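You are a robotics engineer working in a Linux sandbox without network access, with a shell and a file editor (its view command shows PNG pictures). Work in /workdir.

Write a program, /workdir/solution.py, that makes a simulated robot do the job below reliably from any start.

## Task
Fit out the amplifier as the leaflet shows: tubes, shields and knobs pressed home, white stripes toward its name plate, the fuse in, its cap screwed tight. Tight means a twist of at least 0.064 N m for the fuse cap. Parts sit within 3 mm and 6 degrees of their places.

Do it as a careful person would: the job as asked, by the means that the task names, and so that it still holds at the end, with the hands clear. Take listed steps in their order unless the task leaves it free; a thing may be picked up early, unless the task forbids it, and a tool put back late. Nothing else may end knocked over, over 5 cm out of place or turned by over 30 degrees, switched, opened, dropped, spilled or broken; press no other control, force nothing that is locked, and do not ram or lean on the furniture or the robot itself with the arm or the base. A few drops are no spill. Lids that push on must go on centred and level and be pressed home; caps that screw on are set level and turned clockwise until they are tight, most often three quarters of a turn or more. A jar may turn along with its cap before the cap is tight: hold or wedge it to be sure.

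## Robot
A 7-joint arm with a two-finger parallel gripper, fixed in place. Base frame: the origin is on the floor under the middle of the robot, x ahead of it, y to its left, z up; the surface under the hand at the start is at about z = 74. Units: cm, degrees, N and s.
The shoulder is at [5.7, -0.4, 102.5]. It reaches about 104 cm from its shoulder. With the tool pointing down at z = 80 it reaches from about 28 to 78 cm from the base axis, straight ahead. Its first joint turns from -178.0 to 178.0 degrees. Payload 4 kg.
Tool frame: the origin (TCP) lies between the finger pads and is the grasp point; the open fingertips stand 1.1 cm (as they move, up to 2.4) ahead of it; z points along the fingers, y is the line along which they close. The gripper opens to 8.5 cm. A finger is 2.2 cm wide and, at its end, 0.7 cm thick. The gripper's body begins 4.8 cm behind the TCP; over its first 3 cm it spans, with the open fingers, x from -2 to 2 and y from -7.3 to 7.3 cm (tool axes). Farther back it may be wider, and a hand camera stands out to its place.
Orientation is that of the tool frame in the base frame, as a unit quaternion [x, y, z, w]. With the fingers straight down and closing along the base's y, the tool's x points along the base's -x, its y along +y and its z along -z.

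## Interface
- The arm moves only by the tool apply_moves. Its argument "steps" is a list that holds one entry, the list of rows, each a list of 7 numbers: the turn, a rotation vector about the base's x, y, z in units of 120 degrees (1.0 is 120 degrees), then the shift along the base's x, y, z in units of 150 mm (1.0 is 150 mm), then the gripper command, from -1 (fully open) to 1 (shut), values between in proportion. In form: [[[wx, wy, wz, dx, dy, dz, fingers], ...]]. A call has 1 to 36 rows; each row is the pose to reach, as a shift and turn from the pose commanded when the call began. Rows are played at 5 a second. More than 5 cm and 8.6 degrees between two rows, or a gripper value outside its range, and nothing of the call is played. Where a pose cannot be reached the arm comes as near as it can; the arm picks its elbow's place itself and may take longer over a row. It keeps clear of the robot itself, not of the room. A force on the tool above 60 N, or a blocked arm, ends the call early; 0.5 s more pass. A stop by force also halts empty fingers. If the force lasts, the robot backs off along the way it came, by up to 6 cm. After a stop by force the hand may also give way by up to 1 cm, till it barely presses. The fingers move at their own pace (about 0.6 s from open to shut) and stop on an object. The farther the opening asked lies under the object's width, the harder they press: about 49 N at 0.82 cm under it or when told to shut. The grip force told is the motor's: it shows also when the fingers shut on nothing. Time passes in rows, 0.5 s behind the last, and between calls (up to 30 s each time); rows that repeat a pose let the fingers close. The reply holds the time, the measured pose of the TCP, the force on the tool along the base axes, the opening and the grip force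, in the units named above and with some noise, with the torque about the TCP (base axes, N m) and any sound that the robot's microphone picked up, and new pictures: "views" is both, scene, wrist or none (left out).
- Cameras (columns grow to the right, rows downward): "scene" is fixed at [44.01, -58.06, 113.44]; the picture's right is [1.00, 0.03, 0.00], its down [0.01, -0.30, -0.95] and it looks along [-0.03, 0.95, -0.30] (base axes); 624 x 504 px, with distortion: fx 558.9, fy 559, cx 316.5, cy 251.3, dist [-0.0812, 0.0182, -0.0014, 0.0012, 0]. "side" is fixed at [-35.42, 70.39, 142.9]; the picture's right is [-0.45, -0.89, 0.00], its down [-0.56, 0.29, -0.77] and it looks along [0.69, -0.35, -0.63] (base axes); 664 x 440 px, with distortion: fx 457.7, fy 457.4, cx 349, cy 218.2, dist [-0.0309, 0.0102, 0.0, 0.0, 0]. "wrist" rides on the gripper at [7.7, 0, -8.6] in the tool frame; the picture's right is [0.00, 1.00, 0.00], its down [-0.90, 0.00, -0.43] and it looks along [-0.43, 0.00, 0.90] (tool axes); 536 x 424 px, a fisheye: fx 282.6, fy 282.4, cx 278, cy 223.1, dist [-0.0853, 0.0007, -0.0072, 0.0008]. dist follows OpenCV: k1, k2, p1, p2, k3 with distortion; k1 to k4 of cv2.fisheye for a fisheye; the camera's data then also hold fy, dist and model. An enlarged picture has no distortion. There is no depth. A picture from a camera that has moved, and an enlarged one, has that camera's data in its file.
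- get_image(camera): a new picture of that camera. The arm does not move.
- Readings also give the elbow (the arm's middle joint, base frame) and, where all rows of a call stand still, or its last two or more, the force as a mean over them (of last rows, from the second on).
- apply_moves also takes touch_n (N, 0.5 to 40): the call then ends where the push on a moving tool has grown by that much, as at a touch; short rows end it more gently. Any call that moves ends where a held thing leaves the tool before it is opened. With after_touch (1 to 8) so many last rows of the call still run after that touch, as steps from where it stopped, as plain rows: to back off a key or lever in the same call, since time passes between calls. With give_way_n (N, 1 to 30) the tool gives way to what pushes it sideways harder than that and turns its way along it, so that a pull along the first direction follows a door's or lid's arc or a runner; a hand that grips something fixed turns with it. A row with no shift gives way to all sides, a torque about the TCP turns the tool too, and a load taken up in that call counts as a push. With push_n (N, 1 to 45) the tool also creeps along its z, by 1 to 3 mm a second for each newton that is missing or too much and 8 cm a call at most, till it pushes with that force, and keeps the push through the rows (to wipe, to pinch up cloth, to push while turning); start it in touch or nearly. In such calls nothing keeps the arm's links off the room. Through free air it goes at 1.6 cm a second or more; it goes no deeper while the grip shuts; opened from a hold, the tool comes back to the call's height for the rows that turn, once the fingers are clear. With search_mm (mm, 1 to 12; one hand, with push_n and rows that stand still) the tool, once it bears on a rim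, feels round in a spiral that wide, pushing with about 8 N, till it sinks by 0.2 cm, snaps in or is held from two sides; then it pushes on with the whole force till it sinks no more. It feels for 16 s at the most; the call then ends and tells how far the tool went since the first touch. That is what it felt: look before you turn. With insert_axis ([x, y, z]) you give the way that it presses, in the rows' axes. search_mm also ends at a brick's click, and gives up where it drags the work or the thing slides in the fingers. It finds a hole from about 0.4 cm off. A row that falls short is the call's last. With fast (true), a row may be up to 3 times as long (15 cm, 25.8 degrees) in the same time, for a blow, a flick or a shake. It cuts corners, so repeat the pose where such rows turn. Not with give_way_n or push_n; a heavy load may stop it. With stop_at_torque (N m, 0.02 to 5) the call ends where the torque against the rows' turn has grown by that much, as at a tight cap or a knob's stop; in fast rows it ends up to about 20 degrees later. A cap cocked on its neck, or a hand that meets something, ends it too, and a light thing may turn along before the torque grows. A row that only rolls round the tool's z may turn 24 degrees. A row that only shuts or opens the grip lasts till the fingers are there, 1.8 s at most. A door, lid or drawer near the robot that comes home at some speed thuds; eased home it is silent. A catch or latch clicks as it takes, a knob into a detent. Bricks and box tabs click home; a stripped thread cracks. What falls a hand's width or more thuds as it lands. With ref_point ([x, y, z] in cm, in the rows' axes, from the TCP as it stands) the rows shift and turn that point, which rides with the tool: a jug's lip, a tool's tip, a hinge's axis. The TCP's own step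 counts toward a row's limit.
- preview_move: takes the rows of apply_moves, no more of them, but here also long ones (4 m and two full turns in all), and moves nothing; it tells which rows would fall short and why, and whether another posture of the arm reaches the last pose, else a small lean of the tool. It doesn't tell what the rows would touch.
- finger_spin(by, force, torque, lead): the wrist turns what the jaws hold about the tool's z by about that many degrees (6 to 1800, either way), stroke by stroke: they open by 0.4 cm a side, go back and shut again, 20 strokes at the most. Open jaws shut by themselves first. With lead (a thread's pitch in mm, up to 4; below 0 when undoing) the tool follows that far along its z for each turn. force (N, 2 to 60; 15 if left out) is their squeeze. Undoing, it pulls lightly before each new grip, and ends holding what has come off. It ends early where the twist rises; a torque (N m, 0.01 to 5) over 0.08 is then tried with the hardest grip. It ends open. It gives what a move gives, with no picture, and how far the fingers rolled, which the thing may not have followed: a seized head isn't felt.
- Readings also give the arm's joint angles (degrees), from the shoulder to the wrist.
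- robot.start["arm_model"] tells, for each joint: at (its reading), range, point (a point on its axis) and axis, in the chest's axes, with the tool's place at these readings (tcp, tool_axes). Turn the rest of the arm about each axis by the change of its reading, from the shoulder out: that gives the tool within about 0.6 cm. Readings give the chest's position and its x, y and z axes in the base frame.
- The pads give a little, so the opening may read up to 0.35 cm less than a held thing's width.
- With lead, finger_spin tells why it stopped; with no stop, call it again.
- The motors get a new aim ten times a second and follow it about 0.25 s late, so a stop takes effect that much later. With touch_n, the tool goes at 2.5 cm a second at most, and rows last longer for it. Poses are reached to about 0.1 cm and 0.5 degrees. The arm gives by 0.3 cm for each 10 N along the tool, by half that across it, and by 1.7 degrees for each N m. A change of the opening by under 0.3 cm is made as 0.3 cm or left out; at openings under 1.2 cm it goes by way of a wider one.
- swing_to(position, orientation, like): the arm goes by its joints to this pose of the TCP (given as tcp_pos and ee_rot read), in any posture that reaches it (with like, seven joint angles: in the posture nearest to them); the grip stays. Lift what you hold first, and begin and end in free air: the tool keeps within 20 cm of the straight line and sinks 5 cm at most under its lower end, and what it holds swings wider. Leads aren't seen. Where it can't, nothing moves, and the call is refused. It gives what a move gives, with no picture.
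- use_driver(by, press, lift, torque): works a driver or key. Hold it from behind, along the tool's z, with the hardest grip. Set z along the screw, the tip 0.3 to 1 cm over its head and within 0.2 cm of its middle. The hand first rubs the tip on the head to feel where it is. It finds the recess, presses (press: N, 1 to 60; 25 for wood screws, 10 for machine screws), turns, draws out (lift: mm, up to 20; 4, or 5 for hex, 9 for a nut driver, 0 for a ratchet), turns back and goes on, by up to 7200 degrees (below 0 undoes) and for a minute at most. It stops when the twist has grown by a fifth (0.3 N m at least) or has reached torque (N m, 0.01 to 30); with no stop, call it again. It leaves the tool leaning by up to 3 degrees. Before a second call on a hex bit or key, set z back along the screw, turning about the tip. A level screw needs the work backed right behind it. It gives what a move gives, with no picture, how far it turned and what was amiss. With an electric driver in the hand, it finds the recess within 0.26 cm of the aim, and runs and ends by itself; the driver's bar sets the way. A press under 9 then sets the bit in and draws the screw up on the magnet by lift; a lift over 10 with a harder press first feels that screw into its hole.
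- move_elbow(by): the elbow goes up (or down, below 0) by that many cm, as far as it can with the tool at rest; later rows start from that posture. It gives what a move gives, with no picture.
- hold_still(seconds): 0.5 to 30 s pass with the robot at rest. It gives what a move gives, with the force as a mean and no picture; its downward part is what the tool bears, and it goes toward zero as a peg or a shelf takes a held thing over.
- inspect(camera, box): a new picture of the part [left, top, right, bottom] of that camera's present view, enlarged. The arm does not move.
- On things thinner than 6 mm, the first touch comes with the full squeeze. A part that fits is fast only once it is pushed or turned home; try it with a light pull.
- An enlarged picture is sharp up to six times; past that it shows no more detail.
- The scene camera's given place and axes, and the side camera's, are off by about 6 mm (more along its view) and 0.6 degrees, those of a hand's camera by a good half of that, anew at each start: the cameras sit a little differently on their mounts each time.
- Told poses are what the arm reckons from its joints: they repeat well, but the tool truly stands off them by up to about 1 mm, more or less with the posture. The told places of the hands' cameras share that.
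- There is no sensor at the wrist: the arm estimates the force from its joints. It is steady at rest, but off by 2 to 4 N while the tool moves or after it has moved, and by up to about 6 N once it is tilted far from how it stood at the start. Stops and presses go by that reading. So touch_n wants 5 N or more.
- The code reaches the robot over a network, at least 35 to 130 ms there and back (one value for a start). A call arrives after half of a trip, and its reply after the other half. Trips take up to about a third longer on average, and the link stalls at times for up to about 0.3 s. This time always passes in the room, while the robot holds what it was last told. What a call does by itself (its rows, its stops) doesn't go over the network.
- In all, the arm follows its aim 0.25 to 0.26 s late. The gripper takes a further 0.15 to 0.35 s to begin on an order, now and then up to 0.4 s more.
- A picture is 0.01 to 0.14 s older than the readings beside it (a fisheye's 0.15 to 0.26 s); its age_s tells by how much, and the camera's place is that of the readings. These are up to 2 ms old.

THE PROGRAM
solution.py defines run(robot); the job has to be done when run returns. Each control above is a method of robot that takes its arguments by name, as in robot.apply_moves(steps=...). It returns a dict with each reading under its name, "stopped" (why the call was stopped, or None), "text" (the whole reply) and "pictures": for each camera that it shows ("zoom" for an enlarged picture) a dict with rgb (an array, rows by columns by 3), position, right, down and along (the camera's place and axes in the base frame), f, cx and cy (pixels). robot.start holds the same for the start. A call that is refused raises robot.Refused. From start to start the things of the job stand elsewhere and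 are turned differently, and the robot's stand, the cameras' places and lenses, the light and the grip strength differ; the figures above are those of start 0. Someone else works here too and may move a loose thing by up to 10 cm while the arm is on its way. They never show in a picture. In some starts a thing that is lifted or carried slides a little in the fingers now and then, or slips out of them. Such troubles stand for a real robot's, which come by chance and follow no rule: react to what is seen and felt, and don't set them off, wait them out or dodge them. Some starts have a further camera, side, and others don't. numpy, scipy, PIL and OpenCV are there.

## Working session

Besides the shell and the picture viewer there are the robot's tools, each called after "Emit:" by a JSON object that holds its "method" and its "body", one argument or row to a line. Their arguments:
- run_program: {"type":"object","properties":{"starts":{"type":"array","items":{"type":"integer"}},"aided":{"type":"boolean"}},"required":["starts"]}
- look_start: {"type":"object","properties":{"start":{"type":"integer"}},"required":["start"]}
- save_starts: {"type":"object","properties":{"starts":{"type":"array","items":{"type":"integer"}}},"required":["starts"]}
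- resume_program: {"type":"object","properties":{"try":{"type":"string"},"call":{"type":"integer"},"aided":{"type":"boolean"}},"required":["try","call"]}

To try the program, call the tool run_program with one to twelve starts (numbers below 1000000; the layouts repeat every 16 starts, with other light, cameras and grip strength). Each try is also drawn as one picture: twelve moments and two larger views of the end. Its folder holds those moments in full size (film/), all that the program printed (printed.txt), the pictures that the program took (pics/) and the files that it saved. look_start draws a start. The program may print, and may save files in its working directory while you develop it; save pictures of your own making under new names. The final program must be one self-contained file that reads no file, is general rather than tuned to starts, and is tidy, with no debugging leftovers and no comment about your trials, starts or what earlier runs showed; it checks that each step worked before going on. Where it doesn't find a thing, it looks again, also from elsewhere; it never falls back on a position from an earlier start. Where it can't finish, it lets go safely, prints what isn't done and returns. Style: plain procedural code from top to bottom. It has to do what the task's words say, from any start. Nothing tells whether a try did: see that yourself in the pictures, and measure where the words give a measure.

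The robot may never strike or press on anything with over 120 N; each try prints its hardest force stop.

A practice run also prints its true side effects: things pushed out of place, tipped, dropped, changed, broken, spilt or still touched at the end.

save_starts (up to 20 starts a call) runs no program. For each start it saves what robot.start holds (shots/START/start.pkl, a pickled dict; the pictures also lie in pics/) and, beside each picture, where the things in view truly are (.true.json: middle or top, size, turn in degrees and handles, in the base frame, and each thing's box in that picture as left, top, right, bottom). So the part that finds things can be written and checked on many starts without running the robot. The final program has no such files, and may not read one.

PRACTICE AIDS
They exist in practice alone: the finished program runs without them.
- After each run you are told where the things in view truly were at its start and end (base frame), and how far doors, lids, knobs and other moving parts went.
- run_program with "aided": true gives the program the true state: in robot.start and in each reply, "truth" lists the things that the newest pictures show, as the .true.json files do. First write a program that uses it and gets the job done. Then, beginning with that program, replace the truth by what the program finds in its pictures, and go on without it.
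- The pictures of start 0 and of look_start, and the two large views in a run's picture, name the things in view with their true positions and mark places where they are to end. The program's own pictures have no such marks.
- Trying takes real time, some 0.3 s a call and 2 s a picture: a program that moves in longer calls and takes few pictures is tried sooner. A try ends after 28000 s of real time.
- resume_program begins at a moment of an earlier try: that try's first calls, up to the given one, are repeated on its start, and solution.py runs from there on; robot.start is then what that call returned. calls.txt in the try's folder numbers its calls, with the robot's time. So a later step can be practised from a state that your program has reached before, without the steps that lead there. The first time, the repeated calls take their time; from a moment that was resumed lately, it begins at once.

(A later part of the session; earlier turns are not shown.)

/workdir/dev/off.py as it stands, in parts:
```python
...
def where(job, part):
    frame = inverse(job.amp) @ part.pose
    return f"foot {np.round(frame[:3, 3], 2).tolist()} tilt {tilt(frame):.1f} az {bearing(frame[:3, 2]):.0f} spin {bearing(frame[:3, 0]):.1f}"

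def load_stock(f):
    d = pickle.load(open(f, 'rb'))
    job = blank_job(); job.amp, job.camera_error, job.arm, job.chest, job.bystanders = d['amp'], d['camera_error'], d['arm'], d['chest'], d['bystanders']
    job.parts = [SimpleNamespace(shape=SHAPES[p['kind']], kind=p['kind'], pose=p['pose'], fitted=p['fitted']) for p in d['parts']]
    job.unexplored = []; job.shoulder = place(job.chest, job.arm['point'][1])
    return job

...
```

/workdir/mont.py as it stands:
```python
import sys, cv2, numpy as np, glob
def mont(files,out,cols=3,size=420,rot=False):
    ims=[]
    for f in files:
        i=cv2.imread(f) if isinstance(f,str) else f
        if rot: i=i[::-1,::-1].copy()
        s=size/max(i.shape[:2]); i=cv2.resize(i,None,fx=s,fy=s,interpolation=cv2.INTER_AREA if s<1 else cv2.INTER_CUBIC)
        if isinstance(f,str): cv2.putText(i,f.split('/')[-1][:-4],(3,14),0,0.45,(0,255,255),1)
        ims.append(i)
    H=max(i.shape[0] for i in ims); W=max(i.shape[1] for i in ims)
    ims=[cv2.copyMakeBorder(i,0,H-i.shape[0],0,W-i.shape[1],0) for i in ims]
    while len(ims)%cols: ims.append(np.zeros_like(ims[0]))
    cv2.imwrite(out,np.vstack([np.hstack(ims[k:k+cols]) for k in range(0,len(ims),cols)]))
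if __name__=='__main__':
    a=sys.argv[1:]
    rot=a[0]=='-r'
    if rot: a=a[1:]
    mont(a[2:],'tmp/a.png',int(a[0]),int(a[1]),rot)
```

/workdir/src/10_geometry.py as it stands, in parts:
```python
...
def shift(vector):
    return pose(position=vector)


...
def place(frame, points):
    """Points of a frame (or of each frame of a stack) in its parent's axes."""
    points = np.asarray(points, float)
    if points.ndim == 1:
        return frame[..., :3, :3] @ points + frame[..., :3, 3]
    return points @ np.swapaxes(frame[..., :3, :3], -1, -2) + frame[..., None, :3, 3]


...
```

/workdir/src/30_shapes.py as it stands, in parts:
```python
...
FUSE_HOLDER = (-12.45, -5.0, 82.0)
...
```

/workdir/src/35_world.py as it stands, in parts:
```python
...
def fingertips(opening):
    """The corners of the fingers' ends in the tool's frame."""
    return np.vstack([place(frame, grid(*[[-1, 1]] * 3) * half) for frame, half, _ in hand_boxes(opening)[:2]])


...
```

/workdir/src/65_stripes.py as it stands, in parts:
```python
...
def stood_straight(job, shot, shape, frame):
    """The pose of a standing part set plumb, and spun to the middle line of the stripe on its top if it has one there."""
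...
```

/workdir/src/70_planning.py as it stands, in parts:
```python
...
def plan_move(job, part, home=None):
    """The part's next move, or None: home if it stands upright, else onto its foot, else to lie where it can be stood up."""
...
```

```bash
cd /workdir && cat src/85_fitting.py; cat dev/common.py dev/dropfuse.py dev/edit.py dev/brief.py
```

```text
# ---------------------------------------------------------------- fitting a part

def press_home(job, move):
    """Presses the held part home till it snaps in, and lets go; what slides in the grip is pressed from above."""
    part = job.held
    for force in (14, 22, 30, 37):
        if "snap" not in job.heard and height_over(job, move.goal) > -0.35:
            push(job, force, 6)
            state(job, f"push {force}")
    push(job, 2, 5)
    state(job, "unloaded")
    let_go(job, move.opening)
    part.pose = move.goal
    if "snap" not in job.heard:
        upright = turn(np.cross(job.aim[:3, 2], -EZ), np.degrees(1.0)) @ job.aim
        tool = pose(upright[:3, :3], place(part.pose, (part.shape.length + fingertip_reach(0) + 0.7) * EZ))
        glide(job, shift(EZ) @ tool)
        set_fingers(job, 0)
        glide(job, shift(-1.3 * EZ) @ tool, step=0.15, touch_n=6)
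        state(job, "on top")
        push(job, 45, 9)
        state(job, "pressed")
        push(job, 2, 5)
        glide(job, shift(EZ) @ tool, step=1.0)
    if "snap" not in job.heard:
        raise Trouble(f"the {part.kind} did not snap home")


def screw_tight(job, move):
    """Screws the held cap down till it stays tight, and lets go."""
    cap, job.held = job.held, None
    cap.pose, tight = move.goal, 0
    for _ in range(6):
        if tight < 2:
            note(job, job.robot.finger_spin(by=1200, force=15, torque=CAP_TORQUE, lead=CAP_PITCH))
            log(job, "spin", job.reading["fingers rolled"], job.reading["strokes"], job.reading["stopped"], np.round(height_over(job, move.goal), 2), job.heard)
            tight = tight + 1 if "torque" in (job.reading["stopped"] or "") else 0
    job.opening = job.reading["finger_gap"]
    glide(job, over(cap, job.aim, job.opening), step=1.0)
    if tight < 2:
        raise Trouble("the fuse cap did not get tight")


def check_place(job, part, home):
    """Looks at the part in its place: is it there, straight, with its stripe to the name plate?"""
    part.pose, screens = home, obstacles(job, [part] + [other for other in job.parts if distance(other.pose, home) < 1])
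    set_fingers(job, FULL_OPENING)
    shot = look_at_part(job, part, stripe_side(part))
    frame, match = fit_part(job, [shot], SHAPES[part.kind], home, screens, [0.3, 0.2, 0.1, 0.06], (0.1, 0.1, 0.1, 1, 1, 1))
    part.pose = pose(home[:3, :3], frame[:3, 3])
    if part.shape.stripe:
        find_stripe(job, [shot], part, screens)
        part.pose = stood_straight(job, shot, part.shape, part.pose)
    log(job, "check", round(match, 2), np.round((inverse(home) @ frame)[:3, 3], 2), np.round(tilt(frame), 1), where(job, part))
    if match < FAINT_MATCH or distance(frame, home) > 0.35 or tilt(frame) > 5:
        raise Trouble(f"the {part.kind} does not sit in its place")
    if part.shape.stripe and (not part.shape.stripe_seen or angle(part.pose[:3, 0], home[:3, 0]) > 4):
        raise Trouble(f"the {part.kind}'s stripe does not face the name plate")
    part.pose, part.fitted = home, True


def install(job, move, spot, home):
    """Fits the held part in its place."""
    part = job.held
    tops = [other.pose[2, 3] + other.shape.length for other in job.parts if other.fitted and distance(other.pose, home) < 2]
    job.heard = ""
    start = shift(CAP_TRAVEL * EZ * (part.kind == "fuse cap")) @ move.goal
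    depth = max([spot[2]] + tops) - start[2, 3]
    if not (lower(job, start, depth) or lower(job, start, depth)):
        glide(job, holding_at(job, start, depth + 2), step=0.5)
        raise Trouble(f"the {part.kind} did not go in")
    if part.kind == "fuse":
        let_go(job, move.opening)
    elif part.kind == "fuse cap":
        screw_tight(job, move)
    else:
        press_home(job, move)
    check_place(job, part, home)


def make_room(job, part):
    """Moves the nearest loose part out of this one's way."""
    others = [other for other in job.parts if other is not part and not other.fitted]
    gaps = [np.linalg.norm(middle(other.shape, other.pose) - middle(part.shape, part.pose)) for other in others]
    if not any(gaps[index] < 14 and relocate(job, others[index]) for index in np.argsort(gaps)):
        raise Trouble(f"there is no way to take the {part.kind}")


def teeters(job, part):
    """Whether a light part lies where a slight roll would take it over an edge."""
    if part.shape.holes or abs(tilt(part.pose) - 90) > 5:
        return False
    spots = middle(part.shape, part.pose) + np.outer([-0.6, 0.6], np.cross(part.pose[:3, 2], EZ))
    return np.any(surface_height(job, spots) < spots[:, 2] - part.shape.radius - 0.6)


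def secure_edges(job):
    """Takes parts that teeter on the board's edges to safety, since any touch of the board may set them rolling.

    Those nearest to the table's front edge go first.
    """
    for _ in range(3):
        parts = [part for part in job.parts if teeters(job, part)]
        if parts:
            log(job, "===== secure", [part.kind for part in parts])
            with attempt(job):
                tidy_up(job)
                relocate(job, min(parts, key=lambda part: place(inverse(job.amp), middle(part.shape, part.pose))[1]))


def advance(job, part, spot):
    """Brings the part one move nearer to its place, or into it."""
    home = job.amp @ shift([spot[0], spot[1], part.shape.seat])
    keep(f"state_{job.reading['t']:06.1f}.pkl", job)
    if job.troubled or tilt(part.pose) > 8 or part.shape.stripe:
        locate(job, part)
    move = plan_move(job, part, home)
    if move is None:
        return make_room(job, part)
    log(job, "move: pitch", round(angle(move.grasp[:3, 2], -EZ)), "cost", round(move.cost, 1), "open", round(move.opening - move.width, 2), "to", np.round((inverse(job.amp) @ move.goal)[:3, 3], 1), "tilt", round(tilt(move.goal)))
    take(job, part, move)
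    if distance(move.goal, home) < 0.1:
        install(job, move, spot, home)
    else:
        put_down(job, move.goal, move.opening)


def fit_out(job, kind, spot):
    """Does one step of the leaflet, with new tries where something goes wrong."""
    log(job, "=====", kind, spot)
    for _ in range(16):
        with attempt(job):
            tidy_up(job)
            if not loose_parts(job, kind):
                search(job)
            parts = loose_parts(job, kind)
            if not parts:
                break
            part = min(parts, key=lambda part: (part.tries // 6, tilt(part.pose) > 8, distance(part.pose, job.aim)))
            part.tries += 1
            advance(job, part, spot)
            if part.fitted:
                return
    raise Trouble(f"no {kind} could be found and fitted")


import pickle, time


def slim(s):
    return SimpleNamespace(rgb=s.rgb.astype(np.uint8), told=s.told, opening=s.opening, focus=s.focus, centre=s.centre, fisheye=s.fisheye)


def keep(name, job, shots=(), **more):
    import resource
    more["rss"] = resource.getrusage(resource.RUSAGE_SELF).ru_maxrss // 1024
    pickle.dump(dict(shots=[slim(s) for s in shots], amp=job.amp, camera_error=job.camera_error, arm=job.arm, chest=job.chest, bystanders=job.bystanders,
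                     offsets=job.offsets, t=job.reading["t"], lens=slim(job.lens), opening=job.opening, aim=job.aim, in_hand=job.in_hand,
                     held=[i for i, p in enumerate(job.parts) if p is job.held],
                     parts=[dict({k: v for k, v in vars(p).items() if k != "shape"}, seen=p.shape.stripe_seen) for p in job.parts], **more), open(name, "wb"))


def resumed_job(robot, path):
    d = pickle.load(open(path, "rb"))
    if "lens" not in d:
        number = int(path.split("start")[1].split("/")[0])
        c = pickle.load(open(f"/workdir/shots/{number}/start.pkl", "rb"))["pictures"]["wrist"]
        d["lens"] = SimpleNamespace(told=None, opening=8.5, rgb=c["rgb"], focus=np.array([c["f"], c["fy"]]), centre=np.array([c["cx"], c["cy"]]), fisheye=c["dist"])
    job = SimpleNamespace(robot=robot, arm=d["arm"], chest=d["chest"], opening=d.get("opening", FULL_OPENING), camera_error=d["camera_error"], amp=d["amp"],
                          held=None, troubled=False, heard="", lost_near=None, in_hand=d.get("in_hand"), bystanders=d["bystanders"], refused=[], losses=[], offsets=d.get("offsets", []), unexplored=[], lens=d["lens"])
    job.shoulder = place(job.chest, job.arm["point"][1])
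    job.parts = [SimpleNamespace(shape=SimpleNamespace(**{**vars(SHAPES[p["kind"]]), "stripe_seen": p.get("seen", False)}), **p) for p in d["parts"]]
    for index in d.get("held", []):
        job.held = job.parts[index]
    note(job, robot.hold_still(seconds=0.5), d.get("aim"))
    return job


def log(job, *words):
    with open("log.txt", "a") as file:
        print(f"{job.reading.get('t', 0):6.1f}", *words, file=file)


def where(job, part):
    frame = inverse(job.amp) @ part.pose
    return f"foot {np.round(frame[:3, 3], 2).tolist()} tilt {tilt(frame):.1f} az {bearing(frame[:3, 2]):.0f} spin {bearing(frame[:3, 0]):.1f}"


def state(job, label):
    r = job.reading
    foot = "" if job.held is None else np.round((inverse(job.amp) @ tool_pose(job) @ job.in_hand)[:3, 3], 2).tolist()
    log(job, label, foot, "F", r["wrist_force"], "T", r["ft_torque"], "gap", r["finger_gap"], "stop:", r["stopped"], [l for l in r["text"].split("\n")[10:] if not l.startswith(("chest", "joints allow", "elbow", "stopped in row"))])


TRUE_NAMES = {"rectifier": "rectifier tube", "power tube": "black power tube", "small tube": "small glass tube", "shield": "tube shield",
              "fuse": "glass fuse", "fuse cap": "fuse cap", "knob": "control knob"}
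RECORDS, TRUTH = [], {}


def watch(job, reply):
    TRUTH["now"] = reply.get("truth")
    TRUTH["n"] = TRUTH.get("n", 0) + 1


def record(job, shots, frame, part=None):
    part = part or job.held
    c = middle(part.shape, frame)
    true = min([t for t in TRUTH.get("now") or [] if t["name"] == TRUE_NAMES[part.kind]], key=lambda t: np.linalg.norm(t["centre"] - c), default=None)
    if true:
        log(job, "      truth: off", np.round(c - true["centre"], 2), "tilt", round(tilt(frame)), true["tilt"], "yaw", round(bearing(frame[:3, 0])), true["yaw"])
    RECORDS.append(dict(offset=np.mean(job.offsets, axis=0), n=TRUTH.get("n"), count=len(shots) if isinstance(shots, list) else 1, kind=part.kind, frame=frame, held=job.held is not None, in_hand=job.in_hand,
                        tool=tool_pose(job), true=true, t=job.reading["t"], gap=job.reading["finger_gap"], seen=part.shape.stripe_seen, camera_error=job.camera_error, amp=job.amp))
    pickle.dump(RECORDS, open("records.pkl", "wb"))




def run(robot):
    job = start_job(robot)
    find_amplifier(job)
    take_stock(job)
    if missing_kinds(job):
        search(job)
    secure_edges(job)
    spots = [(30.3, -6.3), (24, -4), (10, -4), (-8, -7), (20, -8), (33, -9.2)]
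    number = int(robot.start["pictures"]["wrist"]["rgb"].astype(int).sum())
    x, y = spots[number % 6]
    part = loose_parts(job, "fuse")[0]
    home = job.amp @ shift([*FUSE_HOLDER[:2], part.shape.seat])
    move = plan_move(job, part, home)
    take(job, part, move)
    spot = place(job.amp, [x, y, 0])
    goal = pose((job.aim @ job.in_hand)[:3, :3], spot + surface_height(job, spot[None])[0] * EZ)
    travel(job, holding_at(job, goal, 2.5) @ turn(EY, 4))
    job.held = None
    set_fingers(job, 3)
    log(job, "dropped at", x, y)
    keep("dropped.pkl", job)
    with attempt(job):
        lose(job, part, job.aim[:3, 3], "dropped on purpose")
    try:
        fit_out(job, "fuse", FUSE_HOLDER)
        print("fuse in")
    except Trouble as trouble:
        print(trouble)
    withdraw(job)
def sub(f, a, b):
    f = '/workdir/' + f if not f.startswith('/') else f
    s = open(f).read(); assert s.count(a) == 1, (f, s.count(a), a); open(f, 'w').write(s.replace(a, b))
"""python3 dev/brief.py 021 : the lines of the logs that matter"""
import sys, glob, re
for run in sorted(sum((glob.glob(f'/workdir/runs/{a}*') for a in sys.argv[1:]), []), key=lambda r: int(r.split('start')[1])):
    print('##', run.split('/')[-1]); step = ''
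    for line in open(run + '/log.txt') if glob.glob(run + '/log.txt') else ():
        w = line.split()
        if '=====' in line: step = ' '.join(w[2:5])
        low = w[1] in ('held', 'located', 'check') and float(next(x for x in w[2:] if re.fullmatch(r'-?[\d.]+', x))) < {'held': 0.22, 'located': 0.42, 'check': 0.3}[w[1]]
        low |= w[1] == 'last' and float(w[3]) < 0.33
        low |= w[1] == 'found' and float(next(x for x in w[2:] if re.fullmatch(r'-?[\d.]+', x))) < 0.42
        if low or re.search(r'TROUBLE|secure|short|search_mm|on top|met |text|thud|crack|slid', line):
            print(f'[{step}]', re.sub(r'stopped in row \d+: |; the commanded.*| T \[.*?\]', '', line.strip())[:170])
```

```bash
cd /workdir && ls runs | tail -12; for s in 144 147 150; do echo "#### $s"; awk '/===== fuse \(/{p=1} /===== fuse cap/{p=0} p' runs/030_start$s/log.txt | cut -c1-190 | head -60; done
```

```text
029_start140
029_start141
030_start144
030_start145
030_start147
030_start149
030_start150
030_start151
030_start153
030_start155
030_start156
030_start158
#### 144
1201.3 ===== fuse (-12.45, -5.0, 82.0)
1201.3 move: pitch 0 cost 4.8 open 1.1 to [-12.4  -5.   80.2] tilt 0
1218.2 last look 0.64 [ 0.09 -0.01  0.  ] [ 0.  0. -0.]
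1218.2       truth: off [ 0.17  0.02 -0.03] tilt 0 0 yaw -45 -45.0
1223.6 shut 0.65 45.8 [-1.0, -0.1, 1.4] [0.02 0.   0.01]
1226.2       truth: off [ 0.15 -0.1  -0.1 ] tilt 0 1 yaw -45 -45.0
1226.2 held 0.52 foot [0.   0.   0.03] turn [ 0.2 -0.1  0. ]
1228.3 DROPPED fuse foot [31.57, -7.44, 75.2] tilt 0.0 az 0 spin -0.0 [0.4 0.9 2.1]
1228.3 TROUBLE fuse dropped on purpose
1242.1 listed []
1305.8 seen [16.4  6.2 81.2] []
1314.5 seen [ 8.9  5.3 81.2] []
1322.6 seen [-0.1  2.9 81.2] []
1333.2 seen [-21.7  10.4  76.2] []
1340.2 seen [-16.3   6.8  81.2] []
1347.2 seen [-12.1  -6.7  81.2] []
1358.1 seen [36.5 13.4 75. ] []
1368.2 seen [-29.5  14.3  75. ] []
1376.9 seen [10.7 -7.  81.2] []
1388.1 seen [36.8  5.3 75. ] []
1397.1 seen [ 5.3  2.9 81.2] []
1406.2 seen [-24.1  14.3  75. ] []
1418.4 seen [16.7 14.3 75. ] []
1429.0 seen [-19.3  14.3  75. ] []
1429.0 listed []
1506.4 combed 9 [('fuse', np.float64(0.5), [31.2, -6.4, 76.3]), ('fuse', np.float64(0.29), [32.5, -14.1, 75.7]), ('fuse', np.float64(0.26), [36.1, -13.9, 75.7]), ('fuse', np.float64(0.26), [
1513.4 located fuse 0.65 0.15
1513.4 foot [31.1, -6.53, 76.31] tilt 0.0 az 0 spin 45.1
1513.4       truth: off [-0.01 -0.01 -0.12] tilt 0 0 yaw 0 -44.0
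1513.4 move: pitch 0 cost 4.8 open 1.1 to [-12.4  -5.   80.2] tilt 0
1523.7 last look 0.64 [0.06 0.02 0.  ] [ 0. -0.  0.]
1523.7       truth: off [ 0.05  0.01 -0.12] tilt 0 0 yaw 0 -44.0
1529.5 shut 0.59 45.0 [-0.3, 0.4, 2.0] [-0.03  0.09 -0.03]
1532.1       truth: off [ 0.05  0.1  -0.08] tilt 0 0 yaw 0 -44.0
1532.1 held 0.45 foot [-0.01  0.03 -0.02] turn [-0. -0. -0.]
1549.4       truth: off [ 0.22  0.08 -0.13] tilt 0 0 yaw -75 -120.0
1549.4 held 0.48 foot [-0.01  0.02 -0.01] turn [-0.1 -0.1  0. ]
1549.4 TROUBLE the fuse has slid too far in the fingers
1563.6 located fuse 0.48 0.15
1563.6 foot [-12.51, -4.93, 80.88] tilt 0.0 az 0 spin -30.0
1563.6       truth: off [0.11 0.09 0.65] tilt 0 0 yaw -75 -120.0
1563.6 move: pitch 0 cost 4.8 open 1.1 to [-12.4  -5.   80.2] tilt 0
1574.0 last look 0.52 [-0.1   0.32 -0.  ] [0. 0. 0.]
1574.0       truth: off [0.01 0.41 0.65] tilt 0 0 yaw -75 -120.0
1579.4 shut 0.0 36.9 [-0.4, 0.7, 6.5] [0.05 0.01 0.19]
1580.6 TROUBLE the fingers missed the fuse
1590.8 located fuse 0.39 0.22
1590.8 foot [-12.81, -4.83, 80.66] tilt 0.0 az 0 spin -30.0
1590.8       truth: off [-0.03  0.37  0.43] tilt 0 0 yaw -75 -119.0
1590.8 move: pitch 0 cost 4.9 open 1.1 to [-12.4  -5.   80.2] tilt 0
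1596.5 last look 0.55 [-0.01 -0.09  0.  ] [0. 0. 0.]
1596.5       truth: off [-0.04  0.28  0.43] tilt 0 0 yaw -75 -119.0
1601.7 shut 0.59 45.4 [-0.6, 1.2, 0.9] [ 0.   -0.05  0.08]
1604.3       truth: off [-0.06  0.2   0.46] tilt 0 0 yaw -75 -119.0
1604.3 held 0.54 foot [-0.    0.03 -0.02] turn [-0.2  0.2 -0. ]
1610.0       truth: off [-0.16  0.17  0.4 ] tilt 0 0 yaw -45 -89.0
1610.0 held 0.55 foot [ 0.    0.01 -0.  ] turn [-0.   0.1 -0. ]
1613.1 touch [-12.48, -4.95, 82.46] F [-0.9, 1.0, 2.7] T [-0.07, 0.01, 0.09] gap 0.59 stop: stopped in row 4: the force on the tool changed by as much as was asked; the commanded pose now li
1615.3 nudged {} [-12.47, -4.93, 82.46] F [-1.5, 1.3, 8.2] T [-0.07, 0.0, 0.09] gap 0.59 stop: None []
1621.5 text ["joints allow a turn about the tool's z of: [340.0, -130.0]", 'the tool went since the first touch: [-0.25, 0.06, -1.69]', 'chest position: [0.01, 0.0, 102.48]', 'chest axes: [[
#### 147
2552.1 ===== fuse (-12.45, -5.0, 82.0)
2552.1 move: pitch 0 cost 4.8 open 1.1 to [-12.4  -5.   80.2] tilt 0
2558.5 last look 0.58 [-0.    0.08 -0.  ] [-0. -0.  0.]
2558.5       truth: off [ 0.02  0.08 -0.  ] tilt 0 0 yaw -45 -45.0
2564.6 shut 0.65 35.7 [-0.2, 0.2, 1.9] [ 0.04 -0.04 -0.08]
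2567.1       truth: off [0.01 0.07 0.04] tilt 0 1 yaw -45 -45.0
2567.1 held 0.43 foot [-0.01 -0.01 -0.  ] turn [ 0.1 -0.4  0. ]
2569.3 DROPPED fuse foot [31.44, -7.44, 75.2] tilt 0.0 az 0 spin 0.0 [0.8 0.7 1.6]
2569.3 TROUBLE fuse dropped on purpose
2590.8 seen [29.7 -7.3 76.2] []
2590.8 listed []
2653.9 seen [16.4  6.5 81.2] []
2662.1 seen [-0.1  2.9 81.2] []
2671.1 seen [ 8.9  5.3 81.2] []
2680.0 seen [29.9 -7.  76.2] []
2690.7 seen [-12.4  -7.   81.2] []
2704.6 seen [-16.3   7.4  81.2] []
2713.5 seen [10.7 -7.  81.2] []
2724.8 seen [-29.8  14.3  75. ] []
2737.6 seen [33.8 14.6 75. ] []
2745.7 seen [39.8  6.5 75. ] []
2745.7 listed []
2822.9 combed 9 [('fuse', np.float64(0.49), [31.3, -6.3, 76.3]), ('fuse', np.float64(0.24), [32.7, -13.9, 75.5]), ('fuse', np.float64(0.22), [30.1, -13.7, 75.3]), ('fuse', np.float64(0.21), 
2830.5 located fuse 0.63 0.15
2830.5 foot [31.39, -6.35, 76.39] tilt 0.0 az 0 spin 45.0
2830.5       truth: off [ 0.05 -0.01 -0.01] tilt 0 0 yaw 0 -43.0
2830.5 move: pitch 0 cost 4.8 open 1.1 to [-12.4  -5.   80.2] tilt 0
2839.8 last look 0.42 [-0.04  0.   -0.  ] [ 0. -0.  0.]
2839.8       truth: off [ 0.01 -0.01 -0.01] tilt 0 0 yaw 0 -43.0
2845.4 shut 0.65 35.3 [0.1, 0.9, 0.1] [0.05 0.01 0.02]
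2848.0       truth: off [ 0.05 -0.02 -0.02] tilt 0 0 yaw 0 -43.0
2848.0 held 0.49 foot [-0.01 -0.    0.  ] turn [-0.  -0.2 -0. ]
2863.8       truth: off [-0.03  0.05  0.03] tilt 0 0 yaw -90 -133.0
2863.8 held 0.42 foot [-0.01  0.01 -0.03] turn [-0.1 -0.  -0. ]
2863.8 TROUBLE the fuse has slid too far in the fingers
2879.8 located fuse 0.42 0.16
2879.8 foot [-12.55, -4.98, 80.73] tilt 0.0 az 0 spin -45.1
2879.8       truth: off [-0.03  0.05  0.53] tilt 0 0 yaw -90 -135.0
2879.8 move: pitch 0 cost 4.9 open 1.1 to [-12.4  -5.   80.2] tilt 0
2890.7 last look 0.17 [ 0.04 -0.04  0.  ] [ 0. -0. -0.]
2890.7 TROUBLE the fuse does not show under the hand
2901.3 located fuse 0.48 0.08
2901.3 foot [-12.53, -4.98, 80.8] tilt 0.0 az 0 spin -45.1
2901.3       truth: off [-0.    0.03  0.59] tilt 0 0 yaw -90 -135.0
2901.3 move: pitch 0 cost 4.8 open 1.1 to [-12.4  -5.   80.2] tilt 0
2909.5 last look 0.41 [-0.17  0.29  0.  ] [0. 0. 0.]
2909.5       truth: off [-0.18  0.32  0.59] tilt 0 0 yaw -90 -135.0
2915.0 shut 0.0 26.8 [0.1, -0.5, 3.4] [0.04 0.07 0.22]
2916.2 TROUBLE the fingers missed the fuse
2926.7 located fuse 0.17 0.2
2926.7 TROUBLE the fuse is not where it was
2939.7 seen [-12.6  -7.   81.2] []
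2939.7 listed []
3000.9 seen [16.4  6.5 81.2] []
3008.8 seen [-0.1  2.9 81.2] []
3018.2 seen [ 8.9  5.3 81.2] []
3027.6 seen [-12.4  -7.   81.2] []
3036.1 seen [29.6 -7.  76.2] []
3048.0 seen [-16.3   7.4  81.2] []
3057.5 seen [10.7 -7.  81.2] []
#### 150
5867.2 ===== fuse (-12.45, -5.0, 82.0)
5879.0 located fuse 0.64 0.14
5879.0 foot [31.55, -7.5, 75.07] tilt 0.0 az 0 spin -0.0
5879.0       truth: off [ 0.02 -0.04 -0.15] tilt 0 0 yaw -90 -90.0
5879.0 move: pitch 0 cost 4.9 open 1.1 to [-12.4  -5.   80.2] tilt 0
5896.8 last look 0.66 [0.13 0.1  0.  ] [-0.  0. -0.]
5896.8       truth: off [ 0.15  0.06 -0.15] tilt 0 0 yaw -90 -90.0
5901.8 shut 0.6 40.0 [-0.7, -1.8, 1.6] [ 0.03 -0.01 -0.03]
5904.4       truth: off [ 0.14  0.07 -0.17] tilt 0 1 yaw -90 -90.0
5904.4 held 0.43 foot [-0.01  0.   -0.01] turn [ 0.1 -0.3 -0. ]
5906.3 DROPPED fuse foot [31.45, -7.37, 75.07] tilt 0.0 az 0 spin -0.0 [-0.2  1.3  0.7]
5906.3 TROUBLE fuse dropped on purpose
5926.3 seen [29.6 -7.2 76.2] [('fuse', np.float64(0.62))]
5926.3 listed [('fuse', 'foot [30.2, -7.81, 76.28] tilt 0.3 az -148 spin 90.0')]
5926.3 combed 0 []
5933.1 located fuse 0.59 0.12
5933.1 foot [30.19, -7.87, 76.38] tilt 0.0 az 0 spin 90.0
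5933.1       truth: off [ 0.05  0.03 -0.04] tilt 0 0 yaw 0 -90.0
5933.1 move: pitch 0 cost 4.8 open 1.1 to [-12.4  -5.   80.2] tilt 0
5940.6 last look 0.61 [ 0.03 -0.02 -0.  ] [-0. -0.  0.]
5940.6       truth: off [ 0.07  0.   -0.04] tilt 0 0 yaw 0 -90.0
5946.2 shut 0.6 39.4 [0.0, -1.7, 1.1] [-0.02 -0.   -0.04]
5948.7       truth: off [ 0.12  0.03 -0.03] tilt 0 0 yaw 0 -90.0
5948.7 held 0.35 foot [0.01 0.03 0.01] turn [-0.1  0.3  0. ]
5958.3       truth: off [-0.05  0.01 -0.09] tilt 0 0 yaw 165 75.0
5958.3 held 0.6 foot [-0.01  0.02  0.01] turn [-0.  -0.2  0. ]
5958.3 TROUBLE the fuse has slid too far in the fingers
5972.1 located fuse 0.43 0.21
5972.1 foot [-12.47, -4.96, 80.86] tilt 0.0 az 0 spin -105.1
5972.1       truth: off [-0.03 -0.02  0.63] tilt 0 0 yaw 165 75.0
5972.1 move: pitch 0 cost 4.8 open 1.1 to [-12.4  -5.   80.2] tilt 0
5981.8 last look 0.35 [ 0.41  0.16 -0.  ] [ 0. -0.  0.]
5981.8       truth: off [0.37 0.14 0.63] tilt 0 0 yaw 165 75.0
5986.9 shut 0.0 30.8 [-0.9, -1.5, 4.0] [0.02 0.05 0.14]
5988.1 TROUBLE the fingers missed the fuse
5998.3 located fuse 0.2 0.29
5998.3 TROUBLE the fuse is not where it was
6011.8 seen [-12.   -7.   81.2] []
6011.8 listed []
6067.0 seen [16.4  5.6 81.2] []
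6075.8 seen [ 0.2  2.9 81.2] []
6084.4 seen [17.6 14.6 75. ] []
6091.7 seen [ 8.9  5.3 81.2] []
6100.2 seen [36.5 13.4 75. ] []
6113.6 seen [-14.5 -14.5  75. ] []
6123.0 seen [  2.6 -14.5  75. ] []
6134.2 seen [-16.3   6.2  81.2] []
6142.5 seen [-12.1  -7.   81.2] []
6149.6 seen [-30.4 -11.5  76.2] []
6156.7 seen [-27.4 -11.5  76.2] []
6166.7 seen [  6.5 -14.5  75. ] []
6176.0 seen [23.  14.3 75. ] []
6176.0 listed []
6332.2 combed 18 [('fuse', np.float64(0.33), [-7.5, 7.4, 80.5]), ('fuse', np.float64(0.33), [-4.4, 8.2, 80.4]), ('fuse', np.float64(0.32), [31.5, -7.5, 76.0]), ('fuse', np.float64(0.32), [35
6430.3 seen [ 67.2 -19.5  75. ] []
6438.0 seen [67.2 -5.4 75. ] []
6450.3 seen [67.2  3.  75. ] []
6467.3 seen [-45.6 -31.8  75. ] []
6476.6 seen [-55.2 -16.2  75. ] []
6487.4 seen [-55.5  -7.5  75. ] []
```

```bash
cd /workdir && cat dev/stress.py dev/off.py; ls runs/030_start147 | head -60
```

```text
_take, _start_job, _fit_out = take, start_job, fit_out


def start_job(robot):
    job = _start_job(robot)
    job.rng = np.random.default_rng(int(robot.start["pictures"]["wrist"]["rgb"].astype(int).sum()))
    job.drops = ["fuse"] + list(job.rng.choice(["rectifier", "power tube", "small tube", "fuse cap", "knob", "shield"], 2, replace=False, p=[.15, .15, .3, .2, .1, .1]))
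    log(job, "drops", job.drops)
    return job


def take(job, part, move):
    _take(job, part, move)
    if part.kind in job.drops and (job.rng.random() < 0.6 or tilt(part.pose) < 8):
        job.drops.remove(part.kind)
        step = np.append(job.rng.uniform(-1.5, 1.5, 2), job.rng.uniform(0.5, 4))
        glide(job, shift(step) @ job.aim @ turn(EY, job.rng.uniform(-4, 4)))
        job.held = None
        set_fingers(job, job.reading["finger_gap"] + 1.0)
        log(job, "DROPPED", part.kind, where(job, part), np.round(step, 1))
        keep(f"drop_{job.reading['t']:06.1f}.pkl", job)
        lose(job, part, job.aim[:3, 3], f"{part.kind} dropped on purpose")


def fit_out(job, kind, spot):
    try:
        _fit_out(job, kind, spot)
    except Trouble as trouble:
        print("FAILED", trouble)
        log(job, "FAILED", trouble)
        if kind in missing_kinds(job):
            job.parts.append(SimpleNamespace(kind=kind, shape=SHAPES[kind], pose=job.amp @ shift([spot[0], spot[1], SHAPES[kind].seat]), fitted=True, tries=0))
        job.lost_near = None
"""offline helpers: exec'd on top of the library"""
import sys, pickle, json, time, glob, re, os
sys.path.insert(0, '/workdir')
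for _f in sorted(glob.glob('/workdir/src/*.py')):
    exec(compile(open(_f).read(), _f, 'exec'))
from mont import mont
np.set_printoptions(precision=2, suppress=True, linewidth=200)

def blank_job(start=0):
    s = pickle.load(open(f'/workdir/shots/{start % 16}/start.pkl', 'rb'))
    return start_job(SimpleNamespace(start=s))

def load_png(job, f, opening=8.5):
    c = json.load(open(f[:-4] + '.json')); c['rgb'] = cv2.imread(f)[..., ::-1]
    job.reading = dict(job.reading, finger_gap=opening)
    s = read_picture(job, c); s.name = f
    return s

def revive(job, s):
    c = dict(rgb=s.rgb, right=s.told[:3, 0], down=s.told[:3, 1], along=s.told[:3, 2], position=s.told[:3, 3], f=s.focus[0], fy=s.focus[1], cx=s.centre[0], cy=s.centre[1], dist=s.fisheye)
    job.reading = dict(job.reading, finger_gap=s.opening)
    return read_picture(job, c)

def load_pkl(f):
    d = pickle.load(open(f, 'rb'))
    job = blank_job(); job.amp, job.camera_error, job.arm, job.chest = d['amp'], d['camera_error'], d['arm'], d['chest']
    job.shoulder = place(job.chest, job.arm['point'][1])
    return job, [revive(job, s) for s in d['shots']], d

def canvas(shot, scale=1):
    im = np.ascontiguousarray(shot.rgb[..., ::-1].astype(np.uint8))
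    return cv2.resize(im, None, fx=scale, fy=scale, interpolation=cv2.INTER_CUBIC) if scale != 1 else im

def dots(im, shot, local, colour=(0, 255, 0), scale=1):
    for u in (project(shot, local) + 0.5) * scale - 0.5:
        if 0 <= u[0] < im.shape[1] - 1 and 0 <= u[1] < im.shape[0] - 1:
            im[int(round(u[1])), int(round(u[0]))] = colour
    return im

def log(job, *words): print(*words)

def where(job, part):
    frame = inverse(job.amp) @ part.pose
    return f"foot {np.round(frame[:3, 3], 2).tolist()} tilt {tilt(frame):.1f} az {bearing(frame[:3, 2]):.0f} spin {bearing(frame[:3, 0]):.1f}"

def load_stock(f):
    d = pickle.load(open(f, 'rb'))
    job = blank_job(); job.amp, job.camera_error, job.arm, job.chest, job.bystanders = d['amp'], d['camera_error'], d['arm'], d['chest'], d['bystanders']
    job.parts = [SimpleNamespace(shape=SHAPES[p['kind']], kind=p['kind'], pose=p['pose'], fitted=p['fitted']) for p in d['parts']]
    job.unexplored = []; job.shoulder = place(job.chest, job.arm['point'][1])
    return job

def overlay(job, shot, shape, frame, size=400, span=None, screens=(), centre=None):
    c = middle(shape, frame) if centre is None else centre
    local = place(inverse(camera_pose(job, shot)), c); u = project(shot, local)
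    r = max(8, int((span or (max(shape.length / 2, shape.radius) + 0.7)) * shot.focus[0] / local[2])); k = size / (2 * r)
    M = np.array([[k, 0, size / 2 - k * u[0]], [0, k, size / 2 - k * u[1]]])
    im = cv2.warpAffine(canvas(shot), M, (size, size), flags=cv2.INTER_CUBIC)
    seen = in_cameras(job, [shot], frame)[0]
    pts, _ = part_outline(job, shape, list(screens))(shot, seen)
    for p in project(shot, place(seen, pts)) if len(pts) else ():
        cv2.circle(im, tuple(np.round((M[:, :2] @ p + M[:, 2]) * 16).astype(int).tolist()), 18, (0, 255, 0), -1, cv2.LINE_AA, 4)
    return im

def sheet(ims, cols=4, out='/workdir/tmp/a.png'):
    ims = list(ims) + [np.zeros_like(ims[0])] * (-len(ims) % cols)
    cv2.imwrite(out, np.vstack([np.hstack(ims[i:i + cols]) for i in range(0, len(ims), cols)]))


def told_pose(job, picture):
    axes = Rotation.from_matrix(np.array([picture[name] for name in ("right", "down", "along")]).T).as_matrix()
    offset = getattr(job, 'offset', np.zeros(6))
    return shift(np.array(picture["position"]) + offset[:3]) @ turn(offset[3:]) @ pose(axes)

def pictures_of(run):
    return sorted(glob.glob(f'{run}/pics/*zoom.png'), key=lambda f: int(f.split('/')[-1].split('_')[0]))

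def rec_shots(job, run, r):
    job.offset = r.get('offset', np.zeros(6))
    return [load_png(job, f, r['gap']) for f in pictures_of(run)[r['n'] - r['count']:r['n']]]

def keep(*a, **k): pass
calls.txt
drop_0393.6.pkl
drop_1926.8.pkl
drop_2569.3.pkl
film
film.png
log.txt
pics
printed.txt
records.pkl
solution.py
state_0230.8.pkl
state_0287.8.pkl
state_0345.9.pkl
state_1668.8.pkl
state_1734.0.pkl
state_1786.6.pkl
state_1844.1.pkl
state_1905.1.pkl
state_1945.8.pkl
state_1997.8.pkl
state_2043.0.pkl
state_2094.0.pkl
state_2143.3.pkl
state_2193.3.pkl
state_2242.3.pkl
state_2282.1.pkl
state_2339.8.pkl
state_2392.7.pkl
state_2450.2.pkl
state_2496.6.pkl
state_2552.1.pkl
state_2822.9.pkl
state_2870.7.pkl
state_2893.6.pkl
state_2918.9.pkl
state_4184.2.pkl
state_4242.3.pkl
state_4294.2.pkl
state_4451.6.pkl
state_4500.2.pkl
stock.pkl
```

```bash
cd /workdir && cat > tmp/f1.py <<'E'
exec(open('/workdir/dev/off.py').read())
for f in ['runs/030_start147/state_2552.1.pkl','runs/030_start147/state_2822.9.pkl']:
    job = load_stock(f)
    part = [p for p in job.parts if p.kind=='fuse'][0]
    part.pose = stood_straight(job, None, part.shape, part.pose)
    home = job.amp @ shift([*FUSE_HOLDER[:2], part.shape.seat])
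    m = plan_move(job, part, home)
    print(where(job, part), m.cost, 'tip height', place(m.grasp, fingertips(0.63))[:,2].min(), m.opening)
E
python3 tmp/f1.py; for s in 151 155; do echo "#### $s"; awk '/===== fuse \(/{p=1} /===== fuse cap/{p=0} p' runs/030_start$s/log.txt | grep -v "seen \[.*\] \[\]" | cut -c1-190 | head -50; done
```

```text
foot [31.5, -7.5, 75.2] tilt 0.0 az 0 spin 0.0 4.830782693900728 tip height 2.3166666666666664 1.73
foot [31.35, -6.35, 76.25] tilt 0.0 az 0 spin 45.0 4.764695553268787 tip height 1.35 1.73
#### 151
1772.4 ===== fuse (-12.45, -5.0, 82.0)
1772.4 move: pitch 0 cost 4.8 open 1.1 to [-12.4  -5.   80.2] tilt 0
1779.9 last look 0.51 [ 0.03 -0.    0.  ] [0. 0. 0.]
1779.9       truth: off [-0.03  0.    0.05] tilt 0 0 yaw -135 -135.0
1785.0 shut 0.6 38.7 [0.4, -2.1, 1.2] [-0.02 -0.02 -0.06]
1787.5       truth: off [-0.01  0.01  0.05] tilt 0 1 yaw -135 -135.0
1787.5 held 0.41 foot [-0.02  0.01  0.  ] turn [-0.1 -0.4 -0. ]
1789.8 DROPPED fuse foot [31.48, -7.48, 75.2] tilt 0.0 az 0 spin 0.0 [0.5 1.3 1.7]
1789.8 TROUBLE fuse dropped on purpose
1810.0 listed []
1890.2 seen [29.6 -7.6 76.1] [('fuse', np.float64(0.56))]
1890.2 listed [('fuse', 'foot [30.24, -8.25, 76.28] tilt 0.6 az 54 spin 135.0')]
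1890.2 combed 0 []
1897.7 located fuse 0.55 0.07
1897.7 foot [30.27, -8.21, 76.33] tilt 0.0 az 0 spin 135.0
1897.7       truth: off [ 0.01 -0.02 -0.01] tilt 0 0 yaw 0 -135.0
1897.7 move: pitch 0 cost 4.8 open 1.1 to [-12.4  -5.   80.2] tilt 0
1907.1 last look 0.52 [ 0.01  0.   -0.  ] [-0. -0. -0.]
1907.1       truth: off [ 0.02 -0.02 -0.01] tilt 0 0 yaw 0 -135.0
1912.8 shut 0.6 38.5 [1.4, -1.4, 0.7] [0.01 0.05 0.02]
1915.3       truth: off [-0.04  0.02 -0.  ] tilt 0 0 yaw 0 -135.0
1915.3 held 0.48 foot [-0.01 -0.01 -0.02] turn [ 0.1 -0.3  0. ]
1925.2       truth: off [0.01 0.02 0.04] tilt 0 0 yaw 150 15.0
1925.2 held 0.53 foot [-0.    0.   -0.05] turn [-0.   0.3  0. ]
1925.2 TROUBLE the fuse has slid too far in the fingers
1938.5 located fuse 0.43 0.32
1938.5 foot [-12.44, -4.96, 80.9] tilt 0.0 az 0 spin -75.1
1938.5       truth: off [-0.08 -0.03  0.75] tilt 0 0 yaw 150 15.0
1938.5 move: pitch 0 cost 4.8 open 1.1 to [-12.4  -5.   80.2] tilt 0
1944.9 last look 0.21 [ 0.01  0.01 -0.  ] [ 0. -0.  0.]
1944.9 TROUBLE the fuse does not show under the hand
1954.6 located fuse 0.5 0.04
1954.6 foot [-12.44, -4.96, 80.94] tilt 0.0 az 0 spin -75.1
1954.6       truth: off [-0.08 -0.04  0.79] tilt 0 0 yaw 150 15.0
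1954.6 move: pitch 0 cost 4.8 open 1.1 to [-12.4  -5.   80.2] tilt 0
1960.9 last look 0.22 [ 0.02  0.   -0.  ] [ 0. -0. -0.]
1960.9 TROUBLE the fuse does not show under the hand
1971.3 located fuse 0.43 0.07
1971.3 foot [-12.45, -5.0, 80.9] tilt 0.0 az 0 spin -75.1
1971.3       truth: off [-0.1  -0.01  0.75] tilt 0 0 yaw 150 15.0
1971.3 move: pitch 0 cost 4.8 open 1.1 to [-12.4  -5.   80.2] tilt 0
1978.8 last look 0.21 [ 0.02 -0.04 -0.  ] [ 0. -0.  0.]
1978.8 TROUBLE the fuse does not show under the hand
1989.4 located fuse 0.43 0.04
1989.4 foot [-12.47, -5.0, 80.89] tilt 0.0 az 0 spin -75.1
1989.4       truth: off [-0.09  0.01  0.74] tilt 0 0 yaw 150 15.0
1989.4 move: pitch 0 cost 4.8 open 1.1 to [-12.4  -5.   80.2] tilt 0
1997.0 last look 0.2 [-0.02 -0.01  0.  ] [ 0. -0. -0.]
1997.0 TROUBLE the fuse does not show under the hand
2007.3 located fuse 0.43 0.05
#### 155
2510.5 ===== fuse (-12.45, -5.0, 82.0)
2510.5 move: pitch 0 cost 4.8 open 1.1 to [-12.4  -5.   80.2] tilt 0
2529.2 last look 0.6 [ 0.08  0.07 -0.  ] [-0.  0. -0.]
2529.2       truth: off [0.05 0.03 0.04] tilt 0 0 yaw -90 -90.0
2534.6 shut 0.65 35.7 [-2.2, -2.4, 0.7] [-0.02  0.02 -0.04]
2537.2       truth: off [0.01 0.05 0.07] tilt 0 1 yaw -90 -90.0
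2537.2 held 0.5 foot [-0.01  0.02 -0.01] turn [ 0.  -0.2  0. ]
2539.8 DROPPED fuse foot [31.43, -7.42, 75.2] tilt 0.0 az 0 spin -0.0 [ 0.4 -1.5  3.8]
2539.8 TROUBLE fuse dropped on purpose
2560.3 seen [36.8 -2.5 75. ] [('fuse', np.float64(0.56)), ('fuse', np.float64(0.56)), ('fuse', np.float64(0.56)), ('fuse', np.float64(0.55)), ('fuse', np.float64(0.54))]
2560.3 listed [('fuse', 'foot [37.1, -4.86, 74.34] tilt 90.6 az 94 spin -90.5')]
2560.3 combed 0 []
2574.4 located fuse 0.64 0.04
2574.4 foot [37.12, -4.89, 74.27] tilt 90.0 az 94 spin 93.8
2574.4       truth: off [-0.03 -0.05  0.02] tilt 90 90 yaw 4 -86.0
2582.7 located knob 0.71 0.03
2582.7 better 0.74 0.0 0.0
2582.7 stripe [ 1.21 -0.02 14.91]
2582.7 foot [35.4, -8.5, 75.15] tilt 0.0 az 0 spin -9.5
2582.7       truth: off [-0.03 -0.04  0.  ] tilt 0 0 yaw -100 -100.0
2596.0 last look 0.59 [ 0.07 -0.05  0.  ] [ 0.  -0.   1.2]
2596.0       truth: off [ 0.04 -0.08  0.  ] tilt 0 0 yaw -100 -100.0
2601.5 shut 2.08 36.7 [-1.1, -0.7, -1.7] [ 0.   -0.04  0.02]
2603.8       truth: off [-0.05 -0.06  0.03] tilt 0 0 yaw -99 -100.0
2603.8 held 0.61 foot [-0.    0.   -0.03] turn [ 0.   0.2 -0. ]
2614.3       truth: off [-0.1   0.07 -0.01] tilt 0 0 yaw 127 127.0
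2614.3 held 0.72 foot [0.   0.01 0.  ] turn [ 0.   0.2 -0. ]
2618.1 touch [42.52, -11.96, 73.98] F [-1.4, -2.5, -0.4] T [0.27, -0.16, -0.01] gap 2.08 stop: stopped in row 7: the force on the tool changed by as much as was asked; the commanded pose now
2631.3 located fuse 0.57 0.07
2631.3 foot [36.85, -1.72, 74.27] tilt 90.0 az -86 spin -86.4
2631.3       truth: off [-0.05  0.    0.02] tilt 90 90 yaw -176 -86.0
2639.9 located fuse cap 0.74 0.27
2639.9 foot [37.14, 2.87, 76.25] tilt 88.3 az -173 spin -172.2
2639.9       truth: off [-0.05  0.    0.03] tilt 88 88 yaw 98 1.0
2653.1 last look 0.67 [ 0.1  -0.05  0.  ] [-0.  -0.   0.3]
2653.1       truth: off [ 0.04 -0.05  0.04] tilt 88 88 yaw 98 1.0
2659.1 shut 2.29 36.5 [-1.0, 1.7, 0.4] [ 0.02 -0.01 -0.01]
2661.3       truth: off [ 0.06 -0.06 -0.  ] tilt 89 89 yaw 99 0.0
2661.3 held 0.57 foot [-0.01  0.01 -0.05] turn [ 0.  -0.4  0.1]
2671.3       truth: off [ 0.07 -0.05 -0.04] tilt 0 1 yaw 46 -122.0
2671.3 held 0.72 foot [-0.    0.01 -0.01] turn [ 0.  -0.3  0. ]
2675.2 touch [29.04, 2.94, 75.15] F [0.0, -6.1, -1.2] T [0.39, -0.57, 0.54] gap 2.29 stop: stopped in row 7: the force on the tool changed by as much as was asked; the commanded pose now lie
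2694.5 located fuse 0.59 0.06
2694.5 foot [37.11, -4.92, 74.27] tilt 90.0 az 93 spin 93.4
2694.5       truth: off [-0.06 -0.06  0.02] tilt 90 90 yaw 3 -86.0
2703.1 located knob 0.77 0.09
2703.1 stripe [ 1.28 -0.03 12.84]
2703.1 foot [42.59, -11.96, 73.99] tilt 0.0 az 0 spin -142.9
2703.1       truth: off [ 0.01 -0.03  0.04] tilt 0 0 yaw 127 127.0
2720.2 last look 0.75 [-0.02  0.05  0.  ] [-0.  -0.   1.5]
```

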